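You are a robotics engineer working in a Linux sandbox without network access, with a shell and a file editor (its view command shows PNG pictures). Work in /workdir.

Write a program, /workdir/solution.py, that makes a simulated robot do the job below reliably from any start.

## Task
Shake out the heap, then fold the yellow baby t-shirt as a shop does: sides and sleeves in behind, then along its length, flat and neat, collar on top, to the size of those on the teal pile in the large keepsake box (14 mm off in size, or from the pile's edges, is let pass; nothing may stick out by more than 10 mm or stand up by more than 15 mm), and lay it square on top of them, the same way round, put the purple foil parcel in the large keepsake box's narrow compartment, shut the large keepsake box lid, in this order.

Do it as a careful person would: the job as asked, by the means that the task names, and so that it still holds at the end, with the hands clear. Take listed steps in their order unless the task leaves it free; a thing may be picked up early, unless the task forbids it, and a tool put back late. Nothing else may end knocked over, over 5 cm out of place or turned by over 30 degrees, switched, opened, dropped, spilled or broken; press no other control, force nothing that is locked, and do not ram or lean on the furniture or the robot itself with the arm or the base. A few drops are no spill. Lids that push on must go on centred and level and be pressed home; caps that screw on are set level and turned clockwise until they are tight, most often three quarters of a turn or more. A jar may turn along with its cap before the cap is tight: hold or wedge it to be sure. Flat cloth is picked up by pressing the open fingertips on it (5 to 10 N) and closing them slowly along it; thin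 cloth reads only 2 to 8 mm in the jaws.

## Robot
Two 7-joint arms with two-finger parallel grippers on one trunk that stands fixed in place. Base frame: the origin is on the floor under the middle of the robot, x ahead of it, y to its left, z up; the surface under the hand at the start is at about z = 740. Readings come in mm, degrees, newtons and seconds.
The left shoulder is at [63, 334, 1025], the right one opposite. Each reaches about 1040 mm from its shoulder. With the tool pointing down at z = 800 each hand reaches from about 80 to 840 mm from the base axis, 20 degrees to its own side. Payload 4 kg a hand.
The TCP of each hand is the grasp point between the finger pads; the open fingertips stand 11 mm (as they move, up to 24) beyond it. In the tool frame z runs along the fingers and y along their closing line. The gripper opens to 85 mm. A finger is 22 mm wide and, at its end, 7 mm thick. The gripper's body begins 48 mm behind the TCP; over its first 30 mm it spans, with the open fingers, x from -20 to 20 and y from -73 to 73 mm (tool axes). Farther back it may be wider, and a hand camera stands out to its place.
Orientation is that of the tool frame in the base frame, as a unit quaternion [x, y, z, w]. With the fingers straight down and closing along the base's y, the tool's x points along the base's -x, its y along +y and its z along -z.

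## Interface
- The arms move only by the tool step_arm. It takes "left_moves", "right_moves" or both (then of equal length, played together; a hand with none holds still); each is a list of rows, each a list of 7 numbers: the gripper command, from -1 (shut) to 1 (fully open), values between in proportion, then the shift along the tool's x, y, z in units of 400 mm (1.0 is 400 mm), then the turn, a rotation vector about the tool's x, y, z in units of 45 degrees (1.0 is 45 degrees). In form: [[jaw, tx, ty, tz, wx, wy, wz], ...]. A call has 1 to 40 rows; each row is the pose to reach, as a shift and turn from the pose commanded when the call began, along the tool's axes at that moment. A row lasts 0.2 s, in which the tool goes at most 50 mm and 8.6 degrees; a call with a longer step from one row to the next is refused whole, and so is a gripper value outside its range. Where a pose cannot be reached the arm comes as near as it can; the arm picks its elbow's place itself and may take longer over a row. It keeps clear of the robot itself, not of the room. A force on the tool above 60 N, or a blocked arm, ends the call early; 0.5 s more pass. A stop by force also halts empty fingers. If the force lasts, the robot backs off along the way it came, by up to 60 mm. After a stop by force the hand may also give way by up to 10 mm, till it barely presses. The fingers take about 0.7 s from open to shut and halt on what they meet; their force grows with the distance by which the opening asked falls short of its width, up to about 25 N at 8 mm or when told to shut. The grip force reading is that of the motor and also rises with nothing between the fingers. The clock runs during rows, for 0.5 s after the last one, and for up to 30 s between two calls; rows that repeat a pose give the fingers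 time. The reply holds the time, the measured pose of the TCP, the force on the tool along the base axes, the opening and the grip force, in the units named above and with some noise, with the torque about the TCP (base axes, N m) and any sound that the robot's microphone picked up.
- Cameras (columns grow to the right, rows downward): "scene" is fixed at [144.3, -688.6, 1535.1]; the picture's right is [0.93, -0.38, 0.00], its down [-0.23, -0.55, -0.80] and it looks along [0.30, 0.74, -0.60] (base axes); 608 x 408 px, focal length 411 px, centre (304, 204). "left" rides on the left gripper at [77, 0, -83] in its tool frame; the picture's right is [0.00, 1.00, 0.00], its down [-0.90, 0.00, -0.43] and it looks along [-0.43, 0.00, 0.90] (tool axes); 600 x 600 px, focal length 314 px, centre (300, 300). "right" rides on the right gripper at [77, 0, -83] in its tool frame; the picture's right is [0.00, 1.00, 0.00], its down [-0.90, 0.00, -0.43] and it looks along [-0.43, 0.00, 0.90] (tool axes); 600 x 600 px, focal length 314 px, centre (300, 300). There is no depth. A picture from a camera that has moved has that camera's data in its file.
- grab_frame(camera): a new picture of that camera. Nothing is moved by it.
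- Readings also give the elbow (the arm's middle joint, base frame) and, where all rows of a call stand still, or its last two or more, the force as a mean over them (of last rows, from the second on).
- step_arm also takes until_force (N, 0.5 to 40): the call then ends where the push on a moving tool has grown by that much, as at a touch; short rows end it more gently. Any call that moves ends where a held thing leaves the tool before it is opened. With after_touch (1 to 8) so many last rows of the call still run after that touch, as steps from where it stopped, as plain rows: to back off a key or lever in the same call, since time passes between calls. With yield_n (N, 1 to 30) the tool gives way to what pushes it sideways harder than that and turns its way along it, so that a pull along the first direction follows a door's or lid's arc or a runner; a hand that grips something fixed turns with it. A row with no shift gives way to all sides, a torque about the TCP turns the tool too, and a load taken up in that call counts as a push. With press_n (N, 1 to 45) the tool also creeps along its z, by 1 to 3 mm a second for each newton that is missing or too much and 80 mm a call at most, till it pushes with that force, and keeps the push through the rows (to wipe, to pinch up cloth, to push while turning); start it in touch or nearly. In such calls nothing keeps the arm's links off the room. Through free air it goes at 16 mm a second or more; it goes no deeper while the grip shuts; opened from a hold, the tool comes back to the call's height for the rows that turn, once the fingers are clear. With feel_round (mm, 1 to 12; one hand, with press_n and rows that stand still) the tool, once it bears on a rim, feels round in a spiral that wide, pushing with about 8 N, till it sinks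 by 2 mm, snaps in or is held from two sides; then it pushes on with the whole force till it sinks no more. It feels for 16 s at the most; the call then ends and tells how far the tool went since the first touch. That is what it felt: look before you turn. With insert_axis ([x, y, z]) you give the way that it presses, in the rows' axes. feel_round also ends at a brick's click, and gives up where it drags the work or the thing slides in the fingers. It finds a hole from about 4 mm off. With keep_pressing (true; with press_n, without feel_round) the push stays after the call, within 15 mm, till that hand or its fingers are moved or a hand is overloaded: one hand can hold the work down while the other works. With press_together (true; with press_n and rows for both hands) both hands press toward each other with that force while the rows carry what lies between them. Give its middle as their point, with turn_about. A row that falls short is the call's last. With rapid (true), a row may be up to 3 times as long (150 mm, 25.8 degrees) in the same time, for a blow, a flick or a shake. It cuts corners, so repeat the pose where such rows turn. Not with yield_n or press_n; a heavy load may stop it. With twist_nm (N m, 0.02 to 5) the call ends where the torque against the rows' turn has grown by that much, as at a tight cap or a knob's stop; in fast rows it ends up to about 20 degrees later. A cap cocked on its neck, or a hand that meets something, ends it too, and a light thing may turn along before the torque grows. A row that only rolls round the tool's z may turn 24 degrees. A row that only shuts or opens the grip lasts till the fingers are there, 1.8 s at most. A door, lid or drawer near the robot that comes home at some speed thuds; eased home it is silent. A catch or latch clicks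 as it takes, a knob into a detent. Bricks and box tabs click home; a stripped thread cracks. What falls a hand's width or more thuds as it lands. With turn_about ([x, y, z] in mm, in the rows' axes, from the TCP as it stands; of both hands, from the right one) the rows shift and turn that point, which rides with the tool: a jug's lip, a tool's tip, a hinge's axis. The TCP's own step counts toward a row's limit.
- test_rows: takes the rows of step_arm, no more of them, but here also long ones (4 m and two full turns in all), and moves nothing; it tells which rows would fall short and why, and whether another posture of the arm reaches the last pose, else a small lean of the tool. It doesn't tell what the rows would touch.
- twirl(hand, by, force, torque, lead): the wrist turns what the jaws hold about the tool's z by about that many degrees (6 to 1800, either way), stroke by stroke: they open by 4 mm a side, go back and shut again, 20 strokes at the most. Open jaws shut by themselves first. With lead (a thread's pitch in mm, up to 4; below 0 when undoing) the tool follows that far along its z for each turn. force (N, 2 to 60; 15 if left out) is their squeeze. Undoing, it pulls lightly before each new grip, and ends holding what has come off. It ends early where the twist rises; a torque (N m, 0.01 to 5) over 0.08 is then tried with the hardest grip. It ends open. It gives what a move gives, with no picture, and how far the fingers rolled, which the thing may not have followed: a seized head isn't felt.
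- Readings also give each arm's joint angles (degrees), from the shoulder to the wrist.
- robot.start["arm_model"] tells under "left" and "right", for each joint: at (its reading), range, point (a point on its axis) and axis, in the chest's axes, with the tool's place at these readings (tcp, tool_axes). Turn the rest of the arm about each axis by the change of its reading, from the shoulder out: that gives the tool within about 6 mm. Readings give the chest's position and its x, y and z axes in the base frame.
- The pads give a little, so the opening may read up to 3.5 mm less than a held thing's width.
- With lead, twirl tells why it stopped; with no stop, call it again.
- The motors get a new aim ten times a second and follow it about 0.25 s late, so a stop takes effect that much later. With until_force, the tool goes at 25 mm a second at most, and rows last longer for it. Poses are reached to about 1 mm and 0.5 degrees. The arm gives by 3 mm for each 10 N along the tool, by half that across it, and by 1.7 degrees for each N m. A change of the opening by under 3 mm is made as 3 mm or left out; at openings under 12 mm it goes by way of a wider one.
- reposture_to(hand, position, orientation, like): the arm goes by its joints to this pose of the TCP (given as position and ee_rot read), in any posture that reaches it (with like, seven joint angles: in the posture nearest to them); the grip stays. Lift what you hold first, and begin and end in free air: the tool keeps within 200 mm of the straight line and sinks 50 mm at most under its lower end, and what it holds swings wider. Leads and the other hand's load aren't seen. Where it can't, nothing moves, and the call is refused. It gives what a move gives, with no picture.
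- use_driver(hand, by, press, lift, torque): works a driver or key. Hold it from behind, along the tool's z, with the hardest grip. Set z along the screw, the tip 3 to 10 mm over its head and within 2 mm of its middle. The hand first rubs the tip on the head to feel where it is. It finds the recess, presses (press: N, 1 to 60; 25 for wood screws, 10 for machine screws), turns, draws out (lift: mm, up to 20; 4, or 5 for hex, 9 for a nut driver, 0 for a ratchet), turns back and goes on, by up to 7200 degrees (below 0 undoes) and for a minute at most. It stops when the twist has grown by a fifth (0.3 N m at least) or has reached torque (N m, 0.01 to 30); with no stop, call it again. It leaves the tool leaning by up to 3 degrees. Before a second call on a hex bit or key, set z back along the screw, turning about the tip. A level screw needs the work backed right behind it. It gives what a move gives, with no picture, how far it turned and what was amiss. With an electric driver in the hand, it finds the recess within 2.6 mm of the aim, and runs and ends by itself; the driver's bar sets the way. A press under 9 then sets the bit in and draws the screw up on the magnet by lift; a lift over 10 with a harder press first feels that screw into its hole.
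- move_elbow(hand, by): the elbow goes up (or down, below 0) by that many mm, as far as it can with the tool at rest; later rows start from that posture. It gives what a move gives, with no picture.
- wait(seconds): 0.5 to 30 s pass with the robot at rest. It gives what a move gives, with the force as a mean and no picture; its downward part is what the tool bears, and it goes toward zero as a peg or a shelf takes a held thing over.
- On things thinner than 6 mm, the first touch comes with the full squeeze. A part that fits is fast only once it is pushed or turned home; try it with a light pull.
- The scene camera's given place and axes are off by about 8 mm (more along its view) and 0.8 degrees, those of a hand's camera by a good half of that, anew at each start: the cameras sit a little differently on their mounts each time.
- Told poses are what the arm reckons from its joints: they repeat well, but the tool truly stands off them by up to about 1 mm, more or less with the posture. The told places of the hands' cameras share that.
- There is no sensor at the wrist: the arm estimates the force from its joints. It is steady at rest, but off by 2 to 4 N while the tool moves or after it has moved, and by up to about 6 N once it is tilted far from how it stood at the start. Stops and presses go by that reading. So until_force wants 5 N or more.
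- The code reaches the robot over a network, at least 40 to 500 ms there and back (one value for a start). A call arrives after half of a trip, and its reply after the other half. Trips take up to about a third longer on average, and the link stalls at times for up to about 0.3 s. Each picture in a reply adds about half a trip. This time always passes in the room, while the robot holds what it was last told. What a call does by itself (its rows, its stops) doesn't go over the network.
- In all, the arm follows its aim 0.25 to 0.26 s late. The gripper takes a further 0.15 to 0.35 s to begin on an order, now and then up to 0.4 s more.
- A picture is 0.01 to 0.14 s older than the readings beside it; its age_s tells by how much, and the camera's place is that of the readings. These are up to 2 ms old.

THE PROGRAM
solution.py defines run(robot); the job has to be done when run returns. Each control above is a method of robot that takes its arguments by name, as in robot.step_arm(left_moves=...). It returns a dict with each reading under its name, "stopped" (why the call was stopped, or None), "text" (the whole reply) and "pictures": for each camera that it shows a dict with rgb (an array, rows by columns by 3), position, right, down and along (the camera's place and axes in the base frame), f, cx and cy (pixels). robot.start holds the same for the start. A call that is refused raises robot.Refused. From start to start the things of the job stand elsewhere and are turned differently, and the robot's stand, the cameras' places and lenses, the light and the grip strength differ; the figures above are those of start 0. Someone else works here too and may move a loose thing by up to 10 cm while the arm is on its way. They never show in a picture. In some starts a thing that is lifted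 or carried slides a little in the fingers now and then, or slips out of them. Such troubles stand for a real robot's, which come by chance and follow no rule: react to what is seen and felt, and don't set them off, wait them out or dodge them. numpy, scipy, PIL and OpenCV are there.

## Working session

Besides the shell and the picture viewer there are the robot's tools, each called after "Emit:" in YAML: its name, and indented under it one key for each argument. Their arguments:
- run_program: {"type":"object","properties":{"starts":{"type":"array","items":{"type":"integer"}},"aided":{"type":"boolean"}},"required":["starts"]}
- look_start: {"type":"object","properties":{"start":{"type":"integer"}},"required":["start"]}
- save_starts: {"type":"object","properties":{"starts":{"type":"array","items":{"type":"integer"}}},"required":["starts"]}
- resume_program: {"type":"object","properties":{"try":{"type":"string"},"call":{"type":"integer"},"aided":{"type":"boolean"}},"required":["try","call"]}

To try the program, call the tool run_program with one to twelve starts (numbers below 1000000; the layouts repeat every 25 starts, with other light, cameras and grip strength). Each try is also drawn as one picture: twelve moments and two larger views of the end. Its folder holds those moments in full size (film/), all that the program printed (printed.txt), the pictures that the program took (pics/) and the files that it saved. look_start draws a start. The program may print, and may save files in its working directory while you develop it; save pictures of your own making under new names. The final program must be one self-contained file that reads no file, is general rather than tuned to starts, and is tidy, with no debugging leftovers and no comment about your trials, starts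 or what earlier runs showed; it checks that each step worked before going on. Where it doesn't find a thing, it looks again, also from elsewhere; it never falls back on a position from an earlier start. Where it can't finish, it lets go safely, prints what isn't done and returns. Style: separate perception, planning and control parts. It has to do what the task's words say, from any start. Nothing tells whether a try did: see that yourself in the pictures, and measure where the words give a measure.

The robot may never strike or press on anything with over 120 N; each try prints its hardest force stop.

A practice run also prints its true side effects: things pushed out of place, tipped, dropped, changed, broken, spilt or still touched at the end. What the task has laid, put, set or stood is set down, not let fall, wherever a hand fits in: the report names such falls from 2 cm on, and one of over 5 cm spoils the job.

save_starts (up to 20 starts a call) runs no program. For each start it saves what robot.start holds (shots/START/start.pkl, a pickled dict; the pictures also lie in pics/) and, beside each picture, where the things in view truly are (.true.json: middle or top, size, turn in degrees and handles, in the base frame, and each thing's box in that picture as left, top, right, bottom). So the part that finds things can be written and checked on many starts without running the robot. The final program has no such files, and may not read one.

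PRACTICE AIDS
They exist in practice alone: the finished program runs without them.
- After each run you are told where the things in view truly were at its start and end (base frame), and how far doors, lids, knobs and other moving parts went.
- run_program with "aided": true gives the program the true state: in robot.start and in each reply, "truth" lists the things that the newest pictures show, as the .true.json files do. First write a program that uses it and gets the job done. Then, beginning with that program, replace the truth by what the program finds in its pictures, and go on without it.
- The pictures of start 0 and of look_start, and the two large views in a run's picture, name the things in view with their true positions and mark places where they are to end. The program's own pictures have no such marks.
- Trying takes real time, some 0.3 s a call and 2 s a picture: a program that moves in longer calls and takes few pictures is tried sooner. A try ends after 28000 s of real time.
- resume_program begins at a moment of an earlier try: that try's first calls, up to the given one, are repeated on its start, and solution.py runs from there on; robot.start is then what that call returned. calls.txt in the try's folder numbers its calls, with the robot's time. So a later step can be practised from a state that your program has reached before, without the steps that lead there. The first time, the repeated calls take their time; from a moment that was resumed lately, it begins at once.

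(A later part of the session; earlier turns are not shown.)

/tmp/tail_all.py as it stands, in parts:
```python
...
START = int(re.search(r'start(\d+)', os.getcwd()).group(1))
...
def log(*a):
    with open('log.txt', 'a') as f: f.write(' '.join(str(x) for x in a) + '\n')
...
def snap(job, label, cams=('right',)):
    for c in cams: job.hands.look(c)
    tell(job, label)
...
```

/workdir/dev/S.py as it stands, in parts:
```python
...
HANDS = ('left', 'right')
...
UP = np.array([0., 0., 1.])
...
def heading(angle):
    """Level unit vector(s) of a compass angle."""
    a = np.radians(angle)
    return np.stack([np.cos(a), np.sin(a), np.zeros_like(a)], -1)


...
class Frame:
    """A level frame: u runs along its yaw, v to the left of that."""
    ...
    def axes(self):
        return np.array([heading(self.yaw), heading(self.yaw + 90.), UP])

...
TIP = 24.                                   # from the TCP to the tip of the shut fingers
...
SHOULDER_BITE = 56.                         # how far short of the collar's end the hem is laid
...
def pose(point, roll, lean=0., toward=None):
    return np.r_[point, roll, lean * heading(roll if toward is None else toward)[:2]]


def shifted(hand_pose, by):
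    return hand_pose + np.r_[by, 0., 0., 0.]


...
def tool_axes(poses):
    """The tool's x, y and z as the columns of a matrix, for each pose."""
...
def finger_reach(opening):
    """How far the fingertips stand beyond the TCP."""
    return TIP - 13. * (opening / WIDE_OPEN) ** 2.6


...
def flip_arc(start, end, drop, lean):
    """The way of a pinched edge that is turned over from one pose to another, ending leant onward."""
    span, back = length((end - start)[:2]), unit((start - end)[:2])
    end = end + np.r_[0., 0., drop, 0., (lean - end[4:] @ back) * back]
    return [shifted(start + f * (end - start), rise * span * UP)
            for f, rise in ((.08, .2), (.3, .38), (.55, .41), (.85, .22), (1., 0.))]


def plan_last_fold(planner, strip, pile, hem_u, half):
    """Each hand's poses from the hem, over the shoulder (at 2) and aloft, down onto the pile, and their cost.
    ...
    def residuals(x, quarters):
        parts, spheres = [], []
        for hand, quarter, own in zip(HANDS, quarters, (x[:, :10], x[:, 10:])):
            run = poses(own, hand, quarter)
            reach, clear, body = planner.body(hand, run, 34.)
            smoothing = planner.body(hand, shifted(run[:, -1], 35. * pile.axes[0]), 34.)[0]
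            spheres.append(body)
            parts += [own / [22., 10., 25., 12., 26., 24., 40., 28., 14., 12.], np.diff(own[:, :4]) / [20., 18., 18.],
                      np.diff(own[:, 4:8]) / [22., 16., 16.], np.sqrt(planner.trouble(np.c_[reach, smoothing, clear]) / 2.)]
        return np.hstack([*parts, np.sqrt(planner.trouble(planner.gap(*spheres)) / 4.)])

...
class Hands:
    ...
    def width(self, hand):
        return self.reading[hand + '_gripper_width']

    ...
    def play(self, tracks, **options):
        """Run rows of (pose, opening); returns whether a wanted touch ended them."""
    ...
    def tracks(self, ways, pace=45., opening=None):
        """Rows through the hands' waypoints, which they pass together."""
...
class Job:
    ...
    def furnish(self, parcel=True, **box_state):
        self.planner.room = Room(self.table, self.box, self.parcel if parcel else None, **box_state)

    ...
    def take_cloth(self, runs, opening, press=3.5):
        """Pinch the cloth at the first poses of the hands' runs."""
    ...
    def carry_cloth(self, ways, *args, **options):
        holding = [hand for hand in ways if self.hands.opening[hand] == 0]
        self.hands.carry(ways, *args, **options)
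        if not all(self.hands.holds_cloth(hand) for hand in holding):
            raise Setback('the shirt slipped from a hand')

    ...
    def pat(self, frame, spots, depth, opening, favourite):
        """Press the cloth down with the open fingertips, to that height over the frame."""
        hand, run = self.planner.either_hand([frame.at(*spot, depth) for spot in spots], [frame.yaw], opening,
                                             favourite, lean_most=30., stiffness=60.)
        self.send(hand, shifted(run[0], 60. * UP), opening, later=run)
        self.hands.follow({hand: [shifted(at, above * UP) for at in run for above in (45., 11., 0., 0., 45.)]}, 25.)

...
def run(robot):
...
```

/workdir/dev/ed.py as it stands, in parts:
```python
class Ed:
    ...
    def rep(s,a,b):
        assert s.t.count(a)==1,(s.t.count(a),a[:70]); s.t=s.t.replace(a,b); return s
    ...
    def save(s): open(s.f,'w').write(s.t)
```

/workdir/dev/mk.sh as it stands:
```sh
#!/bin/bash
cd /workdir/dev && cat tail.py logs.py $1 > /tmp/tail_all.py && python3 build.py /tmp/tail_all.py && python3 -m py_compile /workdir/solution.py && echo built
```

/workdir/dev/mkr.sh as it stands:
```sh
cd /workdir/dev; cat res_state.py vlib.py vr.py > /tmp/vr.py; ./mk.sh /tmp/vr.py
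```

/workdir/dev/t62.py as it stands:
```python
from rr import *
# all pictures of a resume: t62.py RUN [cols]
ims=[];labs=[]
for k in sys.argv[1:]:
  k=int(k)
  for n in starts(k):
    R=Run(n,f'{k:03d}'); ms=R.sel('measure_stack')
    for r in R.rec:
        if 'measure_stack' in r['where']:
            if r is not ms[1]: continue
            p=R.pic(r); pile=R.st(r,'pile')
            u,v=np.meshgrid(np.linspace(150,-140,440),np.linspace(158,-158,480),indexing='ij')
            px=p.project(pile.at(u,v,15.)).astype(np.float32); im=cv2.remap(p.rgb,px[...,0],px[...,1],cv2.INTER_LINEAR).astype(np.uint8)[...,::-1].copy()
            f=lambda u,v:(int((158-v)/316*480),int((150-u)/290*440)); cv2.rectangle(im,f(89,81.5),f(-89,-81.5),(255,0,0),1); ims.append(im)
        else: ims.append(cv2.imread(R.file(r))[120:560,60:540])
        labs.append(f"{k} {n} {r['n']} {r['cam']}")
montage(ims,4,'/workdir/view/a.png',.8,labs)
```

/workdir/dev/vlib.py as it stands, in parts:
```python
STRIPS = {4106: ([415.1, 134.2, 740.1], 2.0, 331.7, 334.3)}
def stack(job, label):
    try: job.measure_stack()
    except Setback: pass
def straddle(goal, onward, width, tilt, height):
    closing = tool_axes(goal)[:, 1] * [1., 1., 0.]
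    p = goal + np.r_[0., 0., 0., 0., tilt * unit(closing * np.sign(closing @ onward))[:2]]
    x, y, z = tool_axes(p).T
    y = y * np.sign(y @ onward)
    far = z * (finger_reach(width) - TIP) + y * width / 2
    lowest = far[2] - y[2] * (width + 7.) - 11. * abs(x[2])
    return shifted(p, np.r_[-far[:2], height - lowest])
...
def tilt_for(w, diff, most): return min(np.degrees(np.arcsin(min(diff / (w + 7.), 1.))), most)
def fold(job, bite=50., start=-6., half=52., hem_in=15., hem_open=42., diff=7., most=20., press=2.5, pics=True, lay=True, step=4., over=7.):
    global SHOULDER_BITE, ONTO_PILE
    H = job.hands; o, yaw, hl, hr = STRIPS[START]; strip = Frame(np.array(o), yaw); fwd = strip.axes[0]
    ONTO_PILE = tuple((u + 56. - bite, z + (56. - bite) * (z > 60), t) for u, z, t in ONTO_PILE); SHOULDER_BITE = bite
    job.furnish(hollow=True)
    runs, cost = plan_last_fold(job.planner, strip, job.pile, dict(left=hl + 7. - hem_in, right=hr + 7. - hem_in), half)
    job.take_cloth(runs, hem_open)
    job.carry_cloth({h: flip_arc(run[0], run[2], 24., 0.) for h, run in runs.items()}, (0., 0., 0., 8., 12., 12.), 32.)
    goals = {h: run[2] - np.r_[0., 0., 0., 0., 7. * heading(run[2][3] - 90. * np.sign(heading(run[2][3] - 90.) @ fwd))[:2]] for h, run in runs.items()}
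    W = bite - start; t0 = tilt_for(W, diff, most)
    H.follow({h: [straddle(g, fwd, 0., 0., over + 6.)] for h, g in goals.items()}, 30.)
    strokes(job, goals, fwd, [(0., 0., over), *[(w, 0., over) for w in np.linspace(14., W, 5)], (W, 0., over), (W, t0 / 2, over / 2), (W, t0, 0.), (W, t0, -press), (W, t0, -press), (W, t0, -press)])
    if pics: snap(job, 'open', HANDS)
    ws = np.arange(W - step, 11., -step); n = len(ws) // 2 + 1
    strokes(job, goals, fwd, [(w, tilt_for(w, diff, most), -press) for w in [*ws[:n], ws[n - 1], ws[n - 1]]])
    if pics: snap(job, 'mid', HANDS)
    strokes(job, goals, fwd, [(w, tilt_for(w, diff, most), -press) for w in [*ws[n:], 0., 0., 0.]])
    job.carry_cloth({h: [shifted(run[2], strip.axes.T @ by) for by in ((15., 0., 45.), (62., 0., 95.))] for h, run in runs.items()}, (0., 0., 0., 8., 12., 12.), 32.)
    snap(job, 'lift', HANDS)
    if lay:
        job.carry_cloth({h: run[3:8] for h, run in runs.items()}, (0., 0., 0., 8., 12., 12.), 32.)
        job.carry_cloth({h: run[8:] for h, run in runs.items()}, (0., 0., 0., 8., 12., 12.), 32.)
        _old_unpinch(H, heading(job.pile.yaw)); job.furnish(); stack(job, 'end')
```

```bash
cd /workdir/dev; grep '#' ../runs/028*/log.txt | cut -c1-260; python3 t62.py 28
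```

```text
   # plan_last_fold ('cost', 2.7, {'left': 323.7, 'right': 326.3}, 'half', 52.0, 'strip', [415.1, 134.2, 740.1], 2.0, {'left': [[92.0, -0.0, 0.5], [91.9, 7.0, -0.3], [90.5, 25.4, -2.0]], 'right': [[-101.1, 5.1, 25.7], [-90.3, 7.0, 8.4], [-89.5, 25.0, 2.3]]})
   # F [([-0.3, 0.8, 5.9], [-0.42, -0.11, -0.09], 56.3), ([1.6, -0.2, 6.0], [-0.14, 0.43, -0.11], 57.0)]
   # T open corners [[-150, 465, -43], [-172, 334, -41], [1, 317, -27], [-16, 463, -30]] own [[-151, 399, -25], [-142, 372, -35], [-62, 415, -31], [-77, 371, -34]] neck [-168, 380, -42] top -2 teal [[8, 0], [3, -1]]
   # F [([-4.0, 1.4, 8.0], [-0.33, -0.04, -0.14], 31.4), ([-2.9, -0.9, 6.7], [-0.03, 0.31, -0.23], 31.7)]
   # T mid corners [[-150, 465, -42], [-144, 313, -35], [-1, 315, -27], [-16, 462, -30]] own [[-153, 399, -26], [-144, 373, -37], [-62, 414, -32], [-78, 371, -34]] neck [-165, 382, -35] top -2 teal [[8, 0], [3, -1]]
   # F [([-4.0, 1.4, 9.9], [-0.3, -0.11, 0.01], 7.7), ([-3.8, 0.9, 7.9], [-0.16, -0.24, -0.21], 6.4)]
   # T lift corners [[-77, 471, 5], [-68, 316, 38], [24, 317, -24], [2, 464, -34]] own [[-68, 402, 71], [-64, 376, 58], [-45, 412, -22], [-49, 369, -9]] neck [-71, 384, 57] top 75 teal [[3, -1], [8, 0]]
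   # __init__ ('bounds', [[-77.0, -83.0], [90.0, 90.0]], 'top', 39.0, 'level', 21.0, {'size': 11.0, 'overhang': 8.5, 'shortfall': 12.0, 'sticking out': 7.0, 'standing up': 19.0, 'shape': 0.6})
   # T stack corners [[-69, 79, 16], [-65, -82, 15], [93, -54, 12], [93, 76, 4]] own [[85, 16, 13], [84, -11, 14], [-23, 19, 12], [-10, -15, 6]] neck [83, -1, 16] top 42 teal [[3, -1], [8, 0]]
```

View /workdir/view/a.png

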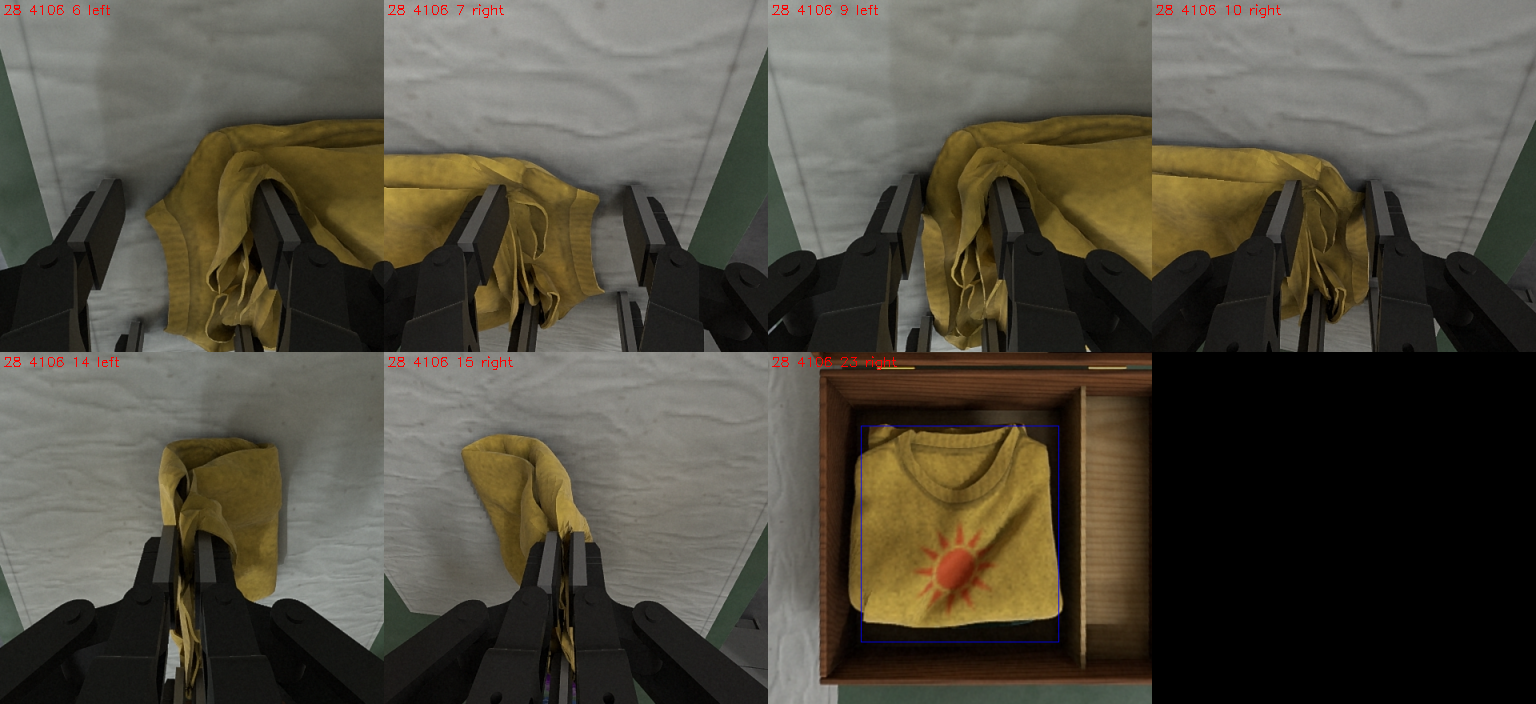

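```bash
cd /workdir/dev; cat > vr.py <<'EOF'
def resumed(job):
    fold(job, bite=56., start=-5., hem_in=7., hem_open=34., pics=False)
EOF
sed -i 's/        job.carry_cloth({h: run\[8:\] for h, run in runs.items()}, (0., 0., 0., 8., 12., 12.), 32.)/        job.carry_cloth({h: run[8:] for h, run in runs.items()}, (0., 0., 0., 8., 12., 12.), 32.); snap(job, "laid", HANDS)/' vlib.py; ./mkr.sh
```

```text
built
```

Emit:
resume_program:
  try: "027_start4106"
  call: 110
  aided: true

```text
start 4106: the program ran to its end; ended at 354 s after 21 calls; force stops 0; side effects: none; picture: runs/029_start4106/film.png
truly, at the start (base frame, mm): yellow baby t-shirt middle [479.0, -602.0, 772.0], its own corners (two of the hem, then the upper outer ends) [[464.0, -537.0, 742.0], [464.0, -579.0, 742.0], [405.0, -659.0, 745.0], [578.0, -599.0, 741.0]], the middle of its top edge [494.0, -692.0, 749.0], 25% lying open; purple foil parcel middle [541.0, 458.0, 758.0], turned -4.0 degrees; large keepsake box's narrow compartment top [608.0, -382.0, 782.0], turned -89.0 degrees; large keepsake box lid middle [763.0, -278.0, 942.0], turned to 102.0 degrees (shut 0.0, open 102.0)
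truly, at the end (base frame, mm): yellow baby t-shirt middle [618.0, -255.0, 797.0], its own corners (two of the hem, then the upper outer ends) [[672.0, -233.0, 795.0], [675.0, -265.0, 792.0], [620.0, -242.0, 796.0], [622.0, -269.0, 790.0]], the middle of its top edge [712.0, -251.0, 785.0], 29% lying open; purple foil parcel middle [541.0, 458.0, 758.0], turned -4.0 degrees; large keepsake box's narrow compartment top [608.0, -382.0, 782.0], turned -89.0 degrees; large keepsake box lid middle [763.0, -278.0, 942.0], turned to 102.0 degrees (shut 0.0, open 102.0); folded teal t-shirt middle [604.0, -249.0, 774.0], turned -89.0 degrees; large keepsake box middle [607.0, -280.0, 782.0], turned -89.0 degrees; folded teal t-shirt middle [609.0, -248.0, 754.0], turned -90.0 degrees
truly, parts that move: large keepsake box lid turns from 0 (shut) to 102 (open) degrees: 102 at the start, 102 to 102 on the way, 102 at the end
```

```bash
cd /workdir/dev; grep '#' ../runs/029*/log.txt | cut -c1-260; python3 t62.py 29
```

```text
   # plan_last_fold ('cost', 3.0, {'left': 331.7, 'right': 334.3}, 'half', 52.0, 'strip', [415.1, 134.2, 740.1], 2.0, {'left': [[92.0, 0.0, -0.6], [92.0, 7.0, -0.8], [90.7, 25.1, -1.4]], 'right': [[-102.0, 5.8, 27.4], [-90.5, 7.1, 11.7], [-89.5, 24.9, 6.4]]})
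   # F [([-0.4, 3.5, 6.0], [-0.47, 0.27, -0.01], 62.1), ([-0.9, -0.2, 7.4], [-0.22, 0.38, -0.21], 62.7)]
   # F [([-5.5, 3.0, 7.3], [-0.42, 0.08, -0.2], 33.6), ([-1.7, 1.7, 9.6], [-0.42, 0.45, -0.33], 33.3)]
   # F [([-3.7, 2.5, 7.6], [-0.38, -0.09, -0.1], 4.8), ([-2.8, -1.0, 11.1], [0.03, 0.14, -0.11], 8.3)]
   # T lift corners [[-62, 304, 34], [-12, 275, -27], [24, 427, -19], [-74, 470, 50]] own [[-57, 399, 55], [-49, 367, 58], [-48, 393, 1], [-40, 363, 20]] neck [-77, 398, 46] top 72 teal [[3, -1], [8, 0]]
   # T laid corners [[-69, 50, 26], [-49, -98, 14], [54, -72, 10], [39, 82, 28]] own [[53, 17, 27], [52, -22, 26], [12, 5, 10], [20, -21, 4]] neck [27, 8, 18] top 50 teal [[3, -1], [8, 0]]
   # __init__ ('bounds', [[-63.0, -100.0], [125.0, 82.0]], 'top', 43.5, 'level', 21.0, {'size': 19.0, 'overhang': 36.0, 'shortfall': 26.0, 'sticking out': 9.0, 'standing up': 23.5, 'shape': 1.1})
   # T stack corners [[-63, 57, 23], [-44, -98, 16], [107, -58, 36], [99, 72, 8]] own [[72, 14, 11], [74, -18, 8], [20, 5, 12], [21, -22, 6]] neck [111, -5, 1] top 45 teal [[3, -1], [8, 0]]
```

View /workdir/view/a.png

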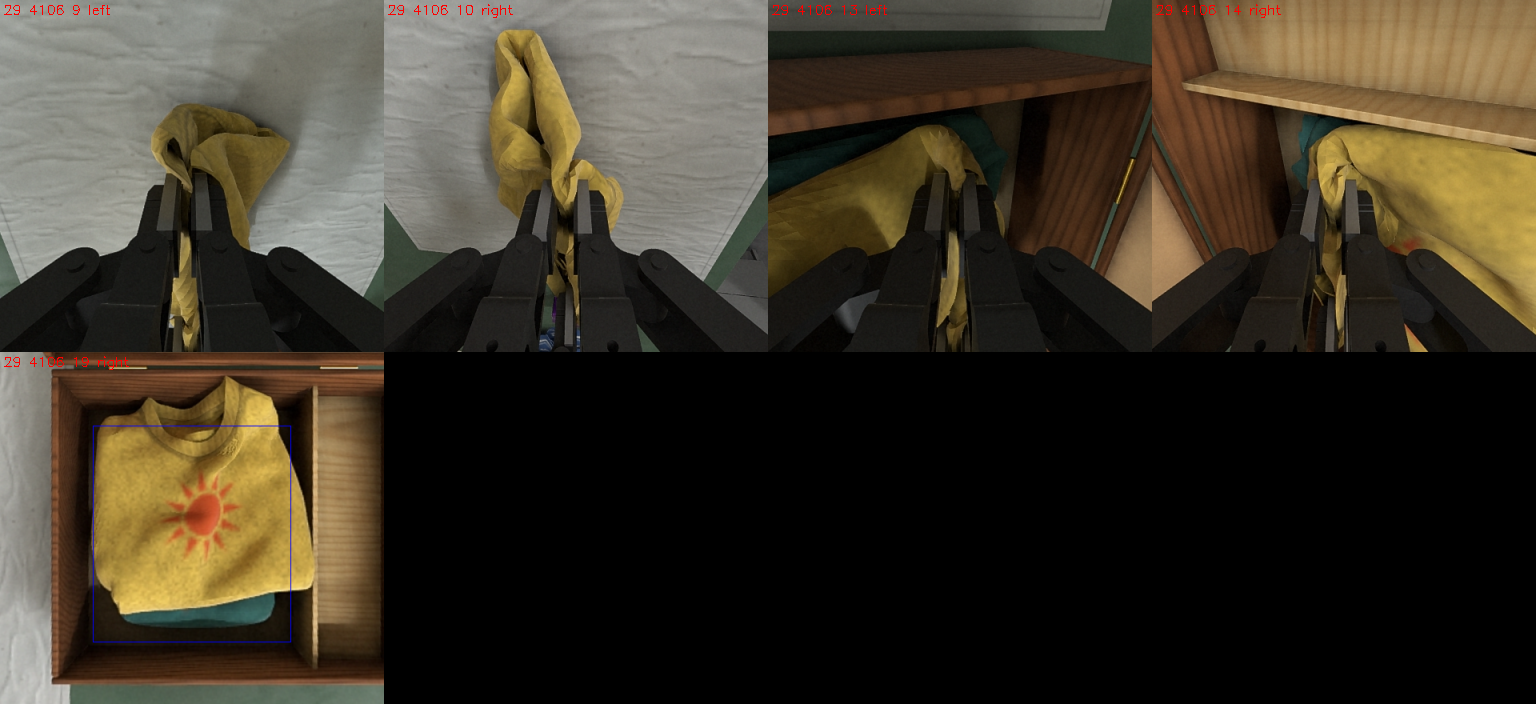

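```bash
cd /workdir/dev; python3 - <<'EOF'
from ed import Ed
Ed(2).rep("own / [22., 10., 25., 12., 26., 24., 40., 28., 14., 12.]","own / [22., 8., 25., 12., 30., 9., 40., 20., 14., 12.]").rep("np.diff(own[:, 4:8]) / [22., 16., 16.]","np.diff(own[:, 4:8]) / [30., 16., 16.]").save()
s=open('vlib.py').read()
a=s.index('def fold(')
s=s[:a]+'''def lead(rows):
    return [(p, w) for (p, _), (_, w) in zip(rows, rows[1:] + rows[-1:])]
def unpinch2(job, first=14., wide=54., tail=((54., 5., 2.), (54., 10., 4.), (48., 16., 5.), (42., 22., 5.), (36., 28., 5.), (30., 34., 5.), (27., 38., 5.), (24., 41., 5.), (24., 41., 14.), (24., 41., 30.), (24., 35., 60.), (24., 25., 90.))):
    H = job.hands; onward = heading(job.pile.yaw); tracks = {}
    for hand, here in H.pose.items():
        _, closing, fingers = tool_axes(here).T
        closing = closing * np.sign(closing @ onward)
        rows = [(shifted(here, closing * (w - first) / 2 + fingers * (TIP - finger_reach(w)) + a * onward + z * UP), w)
                for w, a, z in [*((w, 0., 0.) for w in np.arange(first, wide + 1., 8.)), *tail]]
        tracks[hand] = [(here, first)] + lead(rows)
    H.play(tracks)
def fold(job, bite=52., start=-6., half=48., hem_in=7., hem_open=34., diff=7., most=20., press=2.5, pics=True, lay=True, step=4., drop=12., shift=0., **un):
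    global SHOULDER_BITE, ONTO_PILE
    H = job.hands; o, yaw, hl, hr = STRIPS[START]; strip = Frame(np.array(o), yaw); fwd = strip.axes[0]
    ONTO_PILE = tuple((u + 56. - bite + shift, z + (56. - bite) * (z > 60), t) for u, z, t in ONTO_PILE); SHOULDER_BITE = bite
    job.furnish(hollow=True)
    runs, cost = plan_last_fold(job.planner, strip, job.pile, dict(left=hl + 7. - hem_in, right=hr + 7. - hem_in), half)
    job.take_cloth(runs, hem_open)
    job.carry_cloth({h: flip_arc(run[0], shifted(run[2], -4. * fwd), drop, 0.) for h, run in runs.items()}, (0., 0., 0., 8., 12., 12.), 32.)
    goals = {h: run[2] - np.r_[0., 0., 0., 0., 7. * heading(run[2][3] - 90. * np.sign(heading(run[2][3] - 90.) @ fwd))[:2]] for h, run in runs.items()}
    W = bite - start; t0 = tilt_for(W, diff, most)
    H.play({h: [(H.pose[h], 0.), (H.pose[h], 18.), (shifted(H.pose[h], 10. * UP - 6. * fwd), 18.), *[(straddle(g, fwd, W, t0, z), W) for z in (22., 22., 22., 12., 5., 1., -press, -press)]] for h, g in goals.items()})
    if pics: snap(job, 'open', HANDS)
    ws = [*np.arange(W, 11., -step), 0., 0., 0.]
    H.play({h: lead([(straddle(g, fwd, max(w, 6.), tilt_for(w, diff, most), -press), w) for w in ws]) for h, g in goals.items()})
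    job.carry_cloth({h: [shifted(run[2], strip.axes.T @ by) for by in ((15., 0., 45.), (62., 0., 95.))] for h, run in runs.items()}, (0., 0., 0., 8., 12., 12.), 32.)
    snap(job, 'lift', HANDS); log('   # W', H.width('left'), H.width('right'))
    if lay:
        job.carry_cloth({h: run[3:8] for h, run in runs.items()}, (0., 0., 0., 8., 12., 12.), 32.)
        job.carry_cloth({h: run[8:] for h, run in runs.items()}, (0., 0., 0., 8., 12., 12.), 32.); snap(job, "laid", HANDS)
        unpinch2(job, **un); job.furnish(); stack(job, 'end')
'''
open('vlib.py','w').write(s)
EOF
cat ed.py | head -20
cat > vr.py <<'EOF'
def resumed(job):
    fold(job)
EOF
./mkr.sh
```

```text
class Ed:
    def __init__(s,k):
        import glob; s.f=glob.glob(f'/workdir/src/p{k}_*.py')[0]; s.t=open(s.f).read()
    def rep(s,a,b):
        assert s.t.count(a)==1,(s.t.count(a),a[:70]); s.t=s.t.replace(a,b); return s
    def fn(s,name,new):
        """replace a def/class (any indent) by new text"""
        import re
        m=re.search(r'^( *)(def|class) '+name+r'\b',s.t,re.M); ind=m[1]
        e=re.search(r'\n\n+(?= {0,%d}\S)'%len(ind),s.t[m.start():]); end=m.start()+e.start() if e else len(s.t)-1
        new=new.strip('\n')
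        if not new: s.t=s.t[:m.start()]+s.t[m.start()+e.end():] if e else s.t[:m.start()].rstrip()+'\n'
        else: s.t=s.t[:m.start()]+new+s.t[end:]
        return s
    def save(s): open(s.f,'w').write(s.t)
built
```

Emit:
resume_program:
  try: "027_start4106"
  call: 110
  aided: true

```text
start 4106: the program ran to its end; ended at 316 s after 3 calls; force stops 0; side effects: baby tee is still touched; picture: runs/030_start4106/film.png
truly, at the start (base frame, mm): yellow baby t-shirt middle [479.0, -602.0, 772.0], its own corners (two of the hem, then the upper outer ends) [[464.0, -537.0, 742.0], [464.0, -579.0, 742.0], [405.0, -659.0, 745.0], [578.0, -599.0, 741.0]], the middle of its top edge [494.0, -692.0, 749.0], 25% lying open; purple foil parcel middle [541.0, 458.0, 758.0], turned -4.0 degrees; large keepsake box's narrow compartment top [608.0, -382.0, 782.0], turned -89.0 degrees; large keepsake box lid middle [763.0, -278.0, 942.0], turned to 102.0 degrees (shut 0.0, open 102.0)
truly, at the end (base frame, mm): yellow baby t-shirt middle [585.0, 143.0, 751.0], its own corners (two of the hem, then the upper outer ends) [[710.0, 162.0, 810.0], [733.0, 131.0, 774.0], [538.0, 163.0, 755.0], [523.0, 119.0, 752.0]], the middle of its top edge [423.0, 133.0, 742.0], 50% lying open; purple foil parcel middle [541.0, 458.0, 758.0], turned -4.0 degrees; large keepsake box's narrow compartment top [608.0, -382.0, 782.0], turned -89.0 degrees; large keepsake box lid middle [763.0, -278.0, 942.0], turned to 102.0 degrees (shut 0.0, open 102.0); folded teal t-shirt middle [604.0, -249.0, 774.0], turned -89.0 degrees; folded teal t-shirt middle [609.0, -248.0, 754.0], turned -90.0 degrees; large keepsake box middle [607.0, -280.0, 782.0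], turned -89.0 degrees
truly, parts that move: large keepsake box lid turns from 0 (shut) to 102 (open) degrees: 102 at the start, 102 to 102 on the way, 102 at the end
FAILED Setback('a move ended early: stopped in row 5 (right hand): the held thing left the tool; the comman
```

```bash
cd /workdir/dev; grep '#' ../runs/030*/log.txt | cut -c1-260; python3 t62.py 30
```

```text
   # plan_last_fold ('cost', 2.8, {'left': 331.7, 'right': 334.3}, 'half', 48.0, 'strip', [415.1, 134.2, 740.1], 2.0, {'left': [[91.9, 0.0, -1.0], [91.8, 7.1, -1.8], [90.4, 25.0, -2.9]], 'right': [[-101.0, 5.6, 28.9], [-89.5, 7.0, 3.9], [-89.1, 25.0, 3.1]]})Traceback (most recent call last):
  File "/workdir/dev/t62.py", line 7, in <module>
    R=Run(n,f'{k:03d}'); ms=R.sel('measure_stack')
  File "/workdir/dev/rr.py", line 12, in __init__
    s.n=n; s.dir=sorted(glob.glob(f'/workdir/runs/{k}_start{n}'))[-1]; s.rec=pickle.load(open(s.dir+'/rec.pkl','rb'))
                                                                                         ~~~~^^^^^^^^^^^^^^^^^^^^^^^
FileNotFoundError: [Errno 2] No such file or directory: '/workdir/runs/030_start4106/rec.pkl'
```

View /workdir/view/a.png

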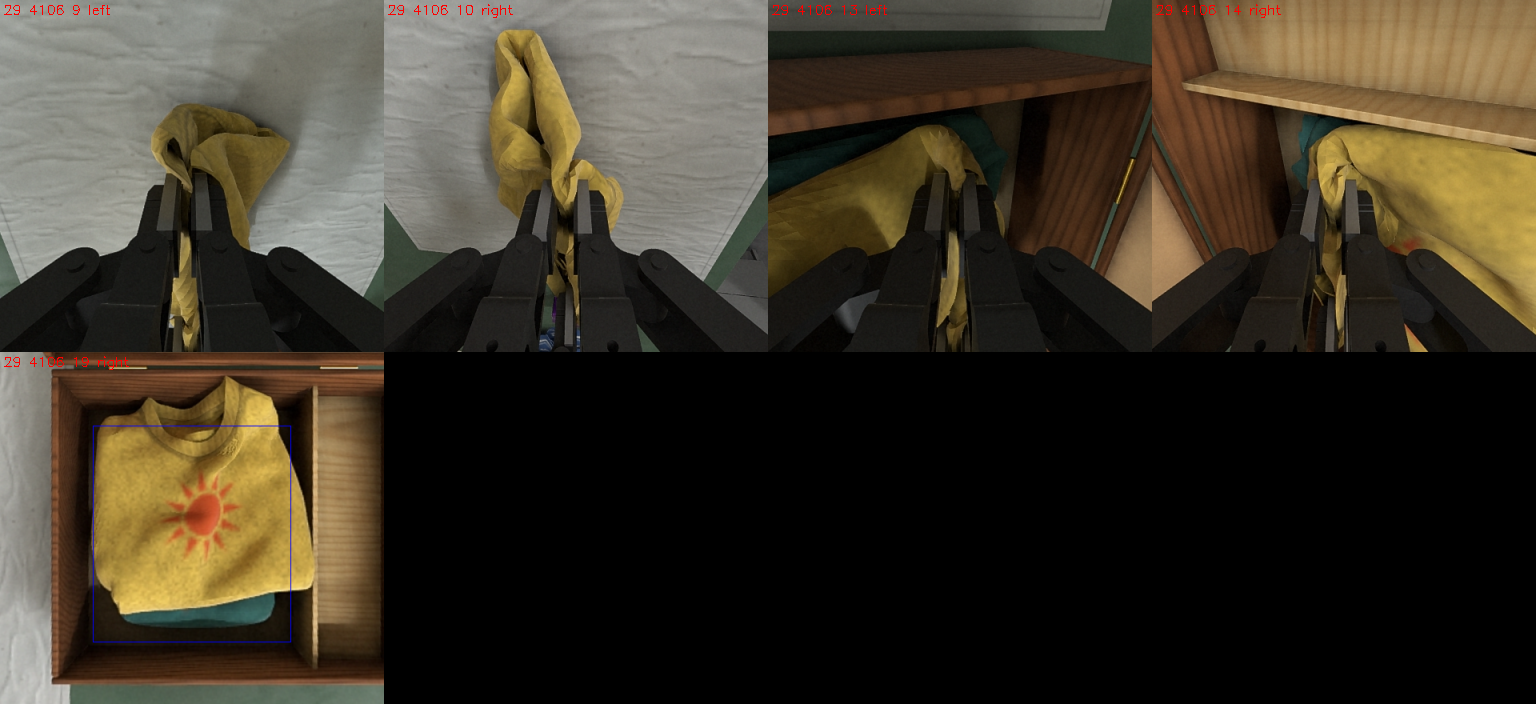

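```bash
cd /workdir/dev; sed -i 's/shifted(run\[2\], -4. \* fwd)/shifted(run[2], back * fwd)/; s/drop=12., shift=0.,/drop=12., shift=0., back=4.,/' vlib.py
cat > vr.py <<'EOF'
def resumed(job):
    fold(job, hem_in=14., hem_open=42., back=5.)
EOF
./mkr.sh
```

```text
built
```

Emit:
resume_program:
  try: "027_start4106"
  call: 110
  aided: true

```text
start 4106: the program ran to its end; ended at 357 s after 23 calls; force stops 0; side effects: none; picture: runs/031_start4106/film.png
truly, at the start (base frame, mm): yellow baby t-shirt middle [479.0, -602.0, 772.0], its own corners (two of the hem, then the upper outer ends) [[464.0, -537.0, 742.0], [464.0, -579.0, 742.0], [405.0, -659.0, 745.0], [578.0, -599.0, 741.0]], the middle of its top edge [494.0, -692.0, 749.0], 25% lying open; purple foil parcel middle [541.0, 458.0, 758.0], turned -4.0 degrees; large keepsake box's narrow compartment top [608.0, -382.0, 782.0], turned -89.0 degrees; large keepsake box lid middle [763.0, -278.0, 942.0], turned to 102.0 degrees (shut 0.0, open 102.0)
truly, at the end (base frame, mm): yellow baby t-shirt middle [582.0, -247.0, 796.0], its own corners (two of the hem, then the upper outer ends) [[667.0, -235.0, 794.0], [667.0, -263.0, 795.0], [562.0, -224.0, 797.0], [568.0, -258.0, 791.0]], the middle of its top edge [671.0, -244.0, 798.0], 30% lying open; purple foil parcel middle [541.0, 458.0, 758.0], turned -4.0 degrees; large keepsake box's narrow compartment top [608.0, -382.0, 782.0], turned -89.0 degrees; large keepsake box lid middle [763.0, -278.0, 942.0], turned to 102.0 degrees (shut 0.0, open 102.0); folded teal t-shirt middle [604.0, -249.0, 774.0], turned -89.0 degrees; large keepsake box middle [607.0, -280.0, 782.0], turned -89.0 degrees; folded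 teal t-shirt middle [609.0, -248.0, 754.0], turned -90.0 degrees
truly, parts that move: large keepsake box lid turns from 0 (shut) to 102 (open) degrees: 102 at the start, 102 to 102 on the way, 102 at the end
```

```bash
cd /workdir/dev; grep '#' ../runs/031*/log.txt | cut -c1-260; python3 t62.py 31
```

```text
   # plan_last_fold ('cost', 2.5, {'left': 324.7, 'right': 327.3}, 'half', 48.0, 'strip', [415.1, 134.2, 740.1], 2.0, {'left': [[91.9, 0.0, -1.0], [91.8, 7.1, -1.9], [90.4, 25.0, -2.9]], 'right': [[-99.7, 4.8, 27.8], [-89.3, 7.0, 3.9], [-89.1, 25.0, 3.1]]})
   # T open corners [[-145, 468, -41], [-174, 337, -40], [-4, 307, -35], [-7, 459, -22]] own [[-144, 399, -39], [-145, 371, -39], [-57, 411, -30], [-78, 369, -35]] neck [-168, 383, -42] top 0 teal [[8, 0], [3, -1]]
   # T lift corners [[-86, 466, 22], [-67, 316, 25], [17, 304, -28], [12, 460, -25]] own [[-65, 402, 58], [-65, 373, 59], [-42, 411, -25], [-53, 369, -12]] neck [-70, 386, 55] top 66 teal [[3, -1], [8, 0]]
   # W 5.8 6.1
   # T laid corners [[-84, 71, 17], [-74, -92, 25], [50, -69, 11], [69, 58, 17]] own [[44, 15, 25], [39, -16, 25], [-35, 24, 13], [-32, -10, 5]] neck [38, -2, 20] top 40 teal [[3, -1], [8, 0]]
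   # __init__ ('bounds', [[-92.0, -92.0], [77.0, 91.0]], 'top', 37.5, 'level', 21.0, {'size': 20.0, 'overhang': 10.5, 'shortfall': 12.0, 'sticking out': 11.0, 'standing up': 17.5, 'shape': 0.8})
   # T stack corners [[-88, 69, 22], [-79, -93, 19], [80, -61, 7], [76, 69, 2]] own [[67, 12, 10], [66, -16, 11], [-38, 24, 13], [-33, -10, 7]] neck [71, 3, 14] top 38 teal [[3, -1], [8, 0]]
```

View /workdir/view/a.png

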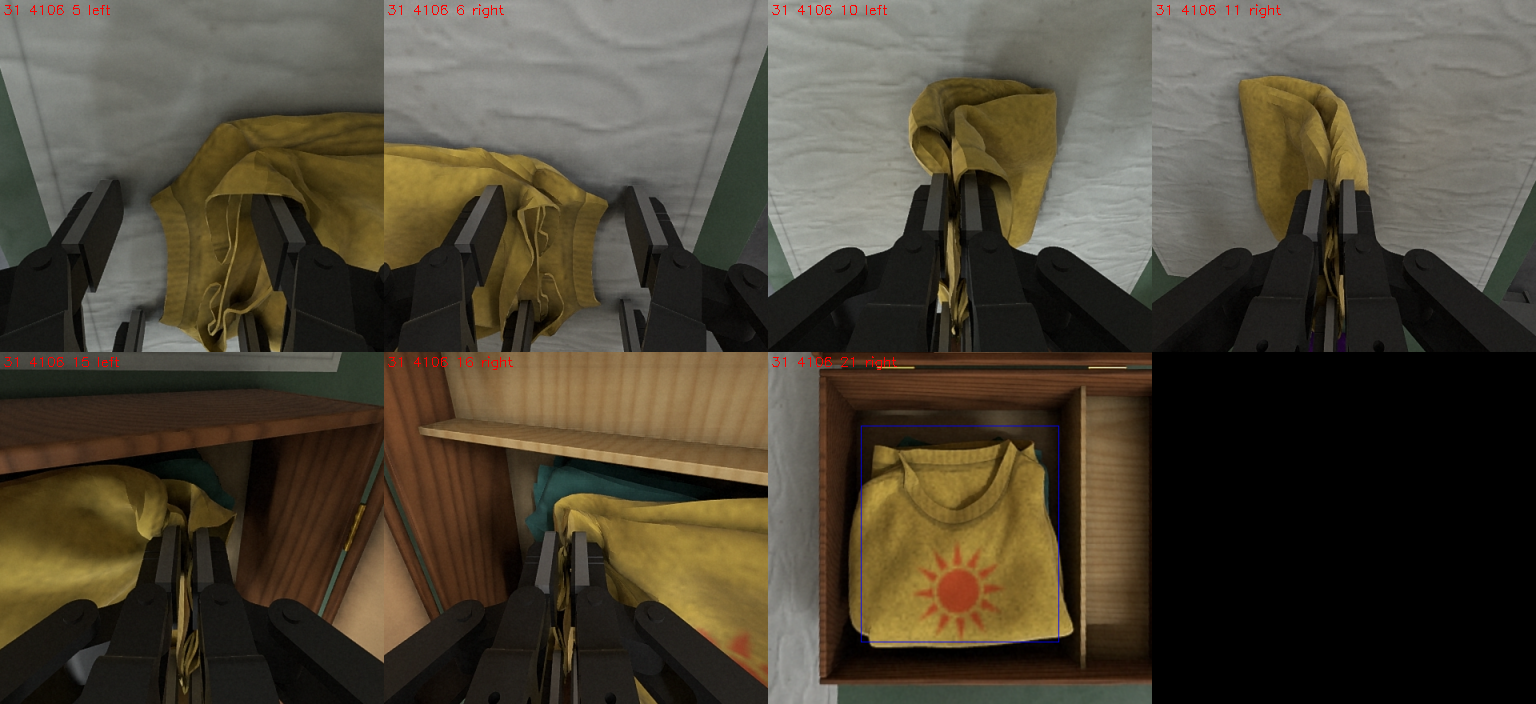

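```bash
cd /workdir/dev; 
cat > vr.py <<'EOF'
def resumed(job):
    fold(job, hem_in=14., hem_open=42., back=6., bite=56., diff=5.5, press=4.5, half=50.)
    job.furnish(hollow=True); job.pat(job.pile, [(-62., 45.), (-62., 0.), (-62., -45.)], 6., 30., 'right'); job.furnish(); stack(job, 'patted')
EOF
./mkr.sh; sed -i 's/if r is not ms\[1\]: continue/if not any(r is m for m in ms[1::3]): continue/' t62.py
```

```text
built
```

Emit:
resume_program:
  try: "027_start4106"
  call: 110
  aided: true

```text
start 4106: the program ran to its end; ended at 371 s after 31 calls; force stops 0; side effects: none; picture: runs/032_start4106/film.png
truly, at the start (base frame, mm): yellow baby t-shirt middle [479.0, -602.0, 772.0], its own corners (two of the hem, then the upper outer ends) [[464.0, -537.0, 742.0], [464.0, -579.0, 742.0], [405.0, -659.0, 745.0], [578.0, -599.0, 741.0]], the middle of its top edge [494.0, -692.0, 749.0], 25% lying open; purple foil parcel middle [541.0, 458.0, 758.0], turned -4.0 degrees; large keepsake box's narrow compartment top [608.0, -382.0, 782.0], turned -89.0 degrees; large keepsake box lid middle [763.0, -278.0, 942.0], turned to 102.0 degrees (shut 0.0, open 102.0)
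truly, at the end (base frame, mm): yellow baby t-shirt middle [574.0, -236.0, 794.0], its own corners (two of the hem, then the upper outer ends) [[651.0, -235.0, 793.0], [650.0, -263.0, 793.0], [554.0, -215.0, 796.0], [571.0, -253.0, 790.0]], the middle of its top edge [661.0, -258.0, 797.0], 29% lying open; purple foil parcel middle [541.0, 458.0, 758.0], turned -4.0 degrees; large keepsake box's narrow compartment top [608.0, -382.0, 782.0], turned -89.0 degrees; large keepsake box lid middle [763.0, -278.0, 942.0], turned to 102.0 degrees (shut 0.0, open 102.0); folded teal t-shirt middle [604.0, -249.0, 774.0], turned -89.0 degrees; large keepsake box middle [607.0, -280.0, 782.0], turned -89.0 degrees; folded teal t-shirt middle [609.0, -248.0, 754.0], turned -90.0 degrees
truly, parts that move: large keepsake box lid turns from 0 (shut) to 102 (open) degrees: 102 at the start, 102 to 102 on the way, 102 at the end
```

```bash
cd /workdir/dev; grep '#' ../runs/032*/log.txt | cut -c1-260; python3 t62.py 32
```

```text
   # plan_last_fold ('cost', 2.4, {'left': 324.7, 'right': 327.3}, 'half', 50.0, 'strip', [415.1, 134.2, 740.1], 2.0, {'left': [[92.0, 0.0, -0.2], [91.9, 7.0, -1.2], [90.5, 25.0, -1.9]], 'right': [[-99.6, 4.7, 27.7], [-89.3, 7.0, 3.3], [-89.2, 25.0, 2.7]]})
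   # T open corners [[-149, 464, -42], [-174, 333, -42], [-1, 305, -35], [-6, 462, -27]] own [[-136, 397, -37], [-136, 368, -37], [-56, 410, -30], [-75, 367, -34]] neck [-169, 379, -42] top -3 teal [[8, 0], [3, -1]]
   # T lift corners [[-76, 464, 42], [-72, 321, 10], [25, 308, -28], [15, 467, -17]] own [[-60, 401, 48], [-59, 371, 50], [-37, 413, -23], [-45, 369, -11]] neck [-64, 381, 56] top 65 teal [[3, -1], [8, 0]]
   # W 3.8 3.8
   # T laid corners [[-100, -68, 23], [42, -68, 6], [55, 68, 9], [-77, 95, 13]] own [[46, 15, 17], [41, -17, 16], [-40, 33, 12], [-27, -5, 7]] neck [35, -6, 20] top 33 teal [[3, -1], [8, 0]]
   # __init__ ('bounds', [[-105.0, -71.0], [75.0, 100.0]], 'top', 31.5, 'level', 21.0, {'size': 8.0, 'overhang': 18.5, 'shortfall': 14.0, 'sticking out': 6.0, 'standing up': 11.5, 'shape': 0.8})
   # T stack corners [[-106, -68, 15], [59, -59, 3], [73, 69, 2], [-79, 95, 9]] own [[51, 12, 9], [49, -17, 9], [-45, 34, 12], [-29, -5, 6]] neck [63, -10, 12] top 33 teal [[3, -1], [8, 0]]
   # __init__ ('bounds', [[-105.0, -73.0], [71.0, 100.0]], 'top', 25.5, 'level', 19.5, {'size': 10.0, 'overhang': 18.5, 'shortfall': 18.0, 'sticking out': 4.6, 'standing up': 6.0, 'shape': 0.8})
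   # T stack corners [[-107, -67, 14], [58, -59, 3], [73, 69, 2], [-81, 95, 3]] own [[51, 12, 9], [49, -16, 9], [-46, 33, 12], [-30, -5, 6]] neck [60, -11, 13] top 26 teal [[3, -1], [8, 0]]
```

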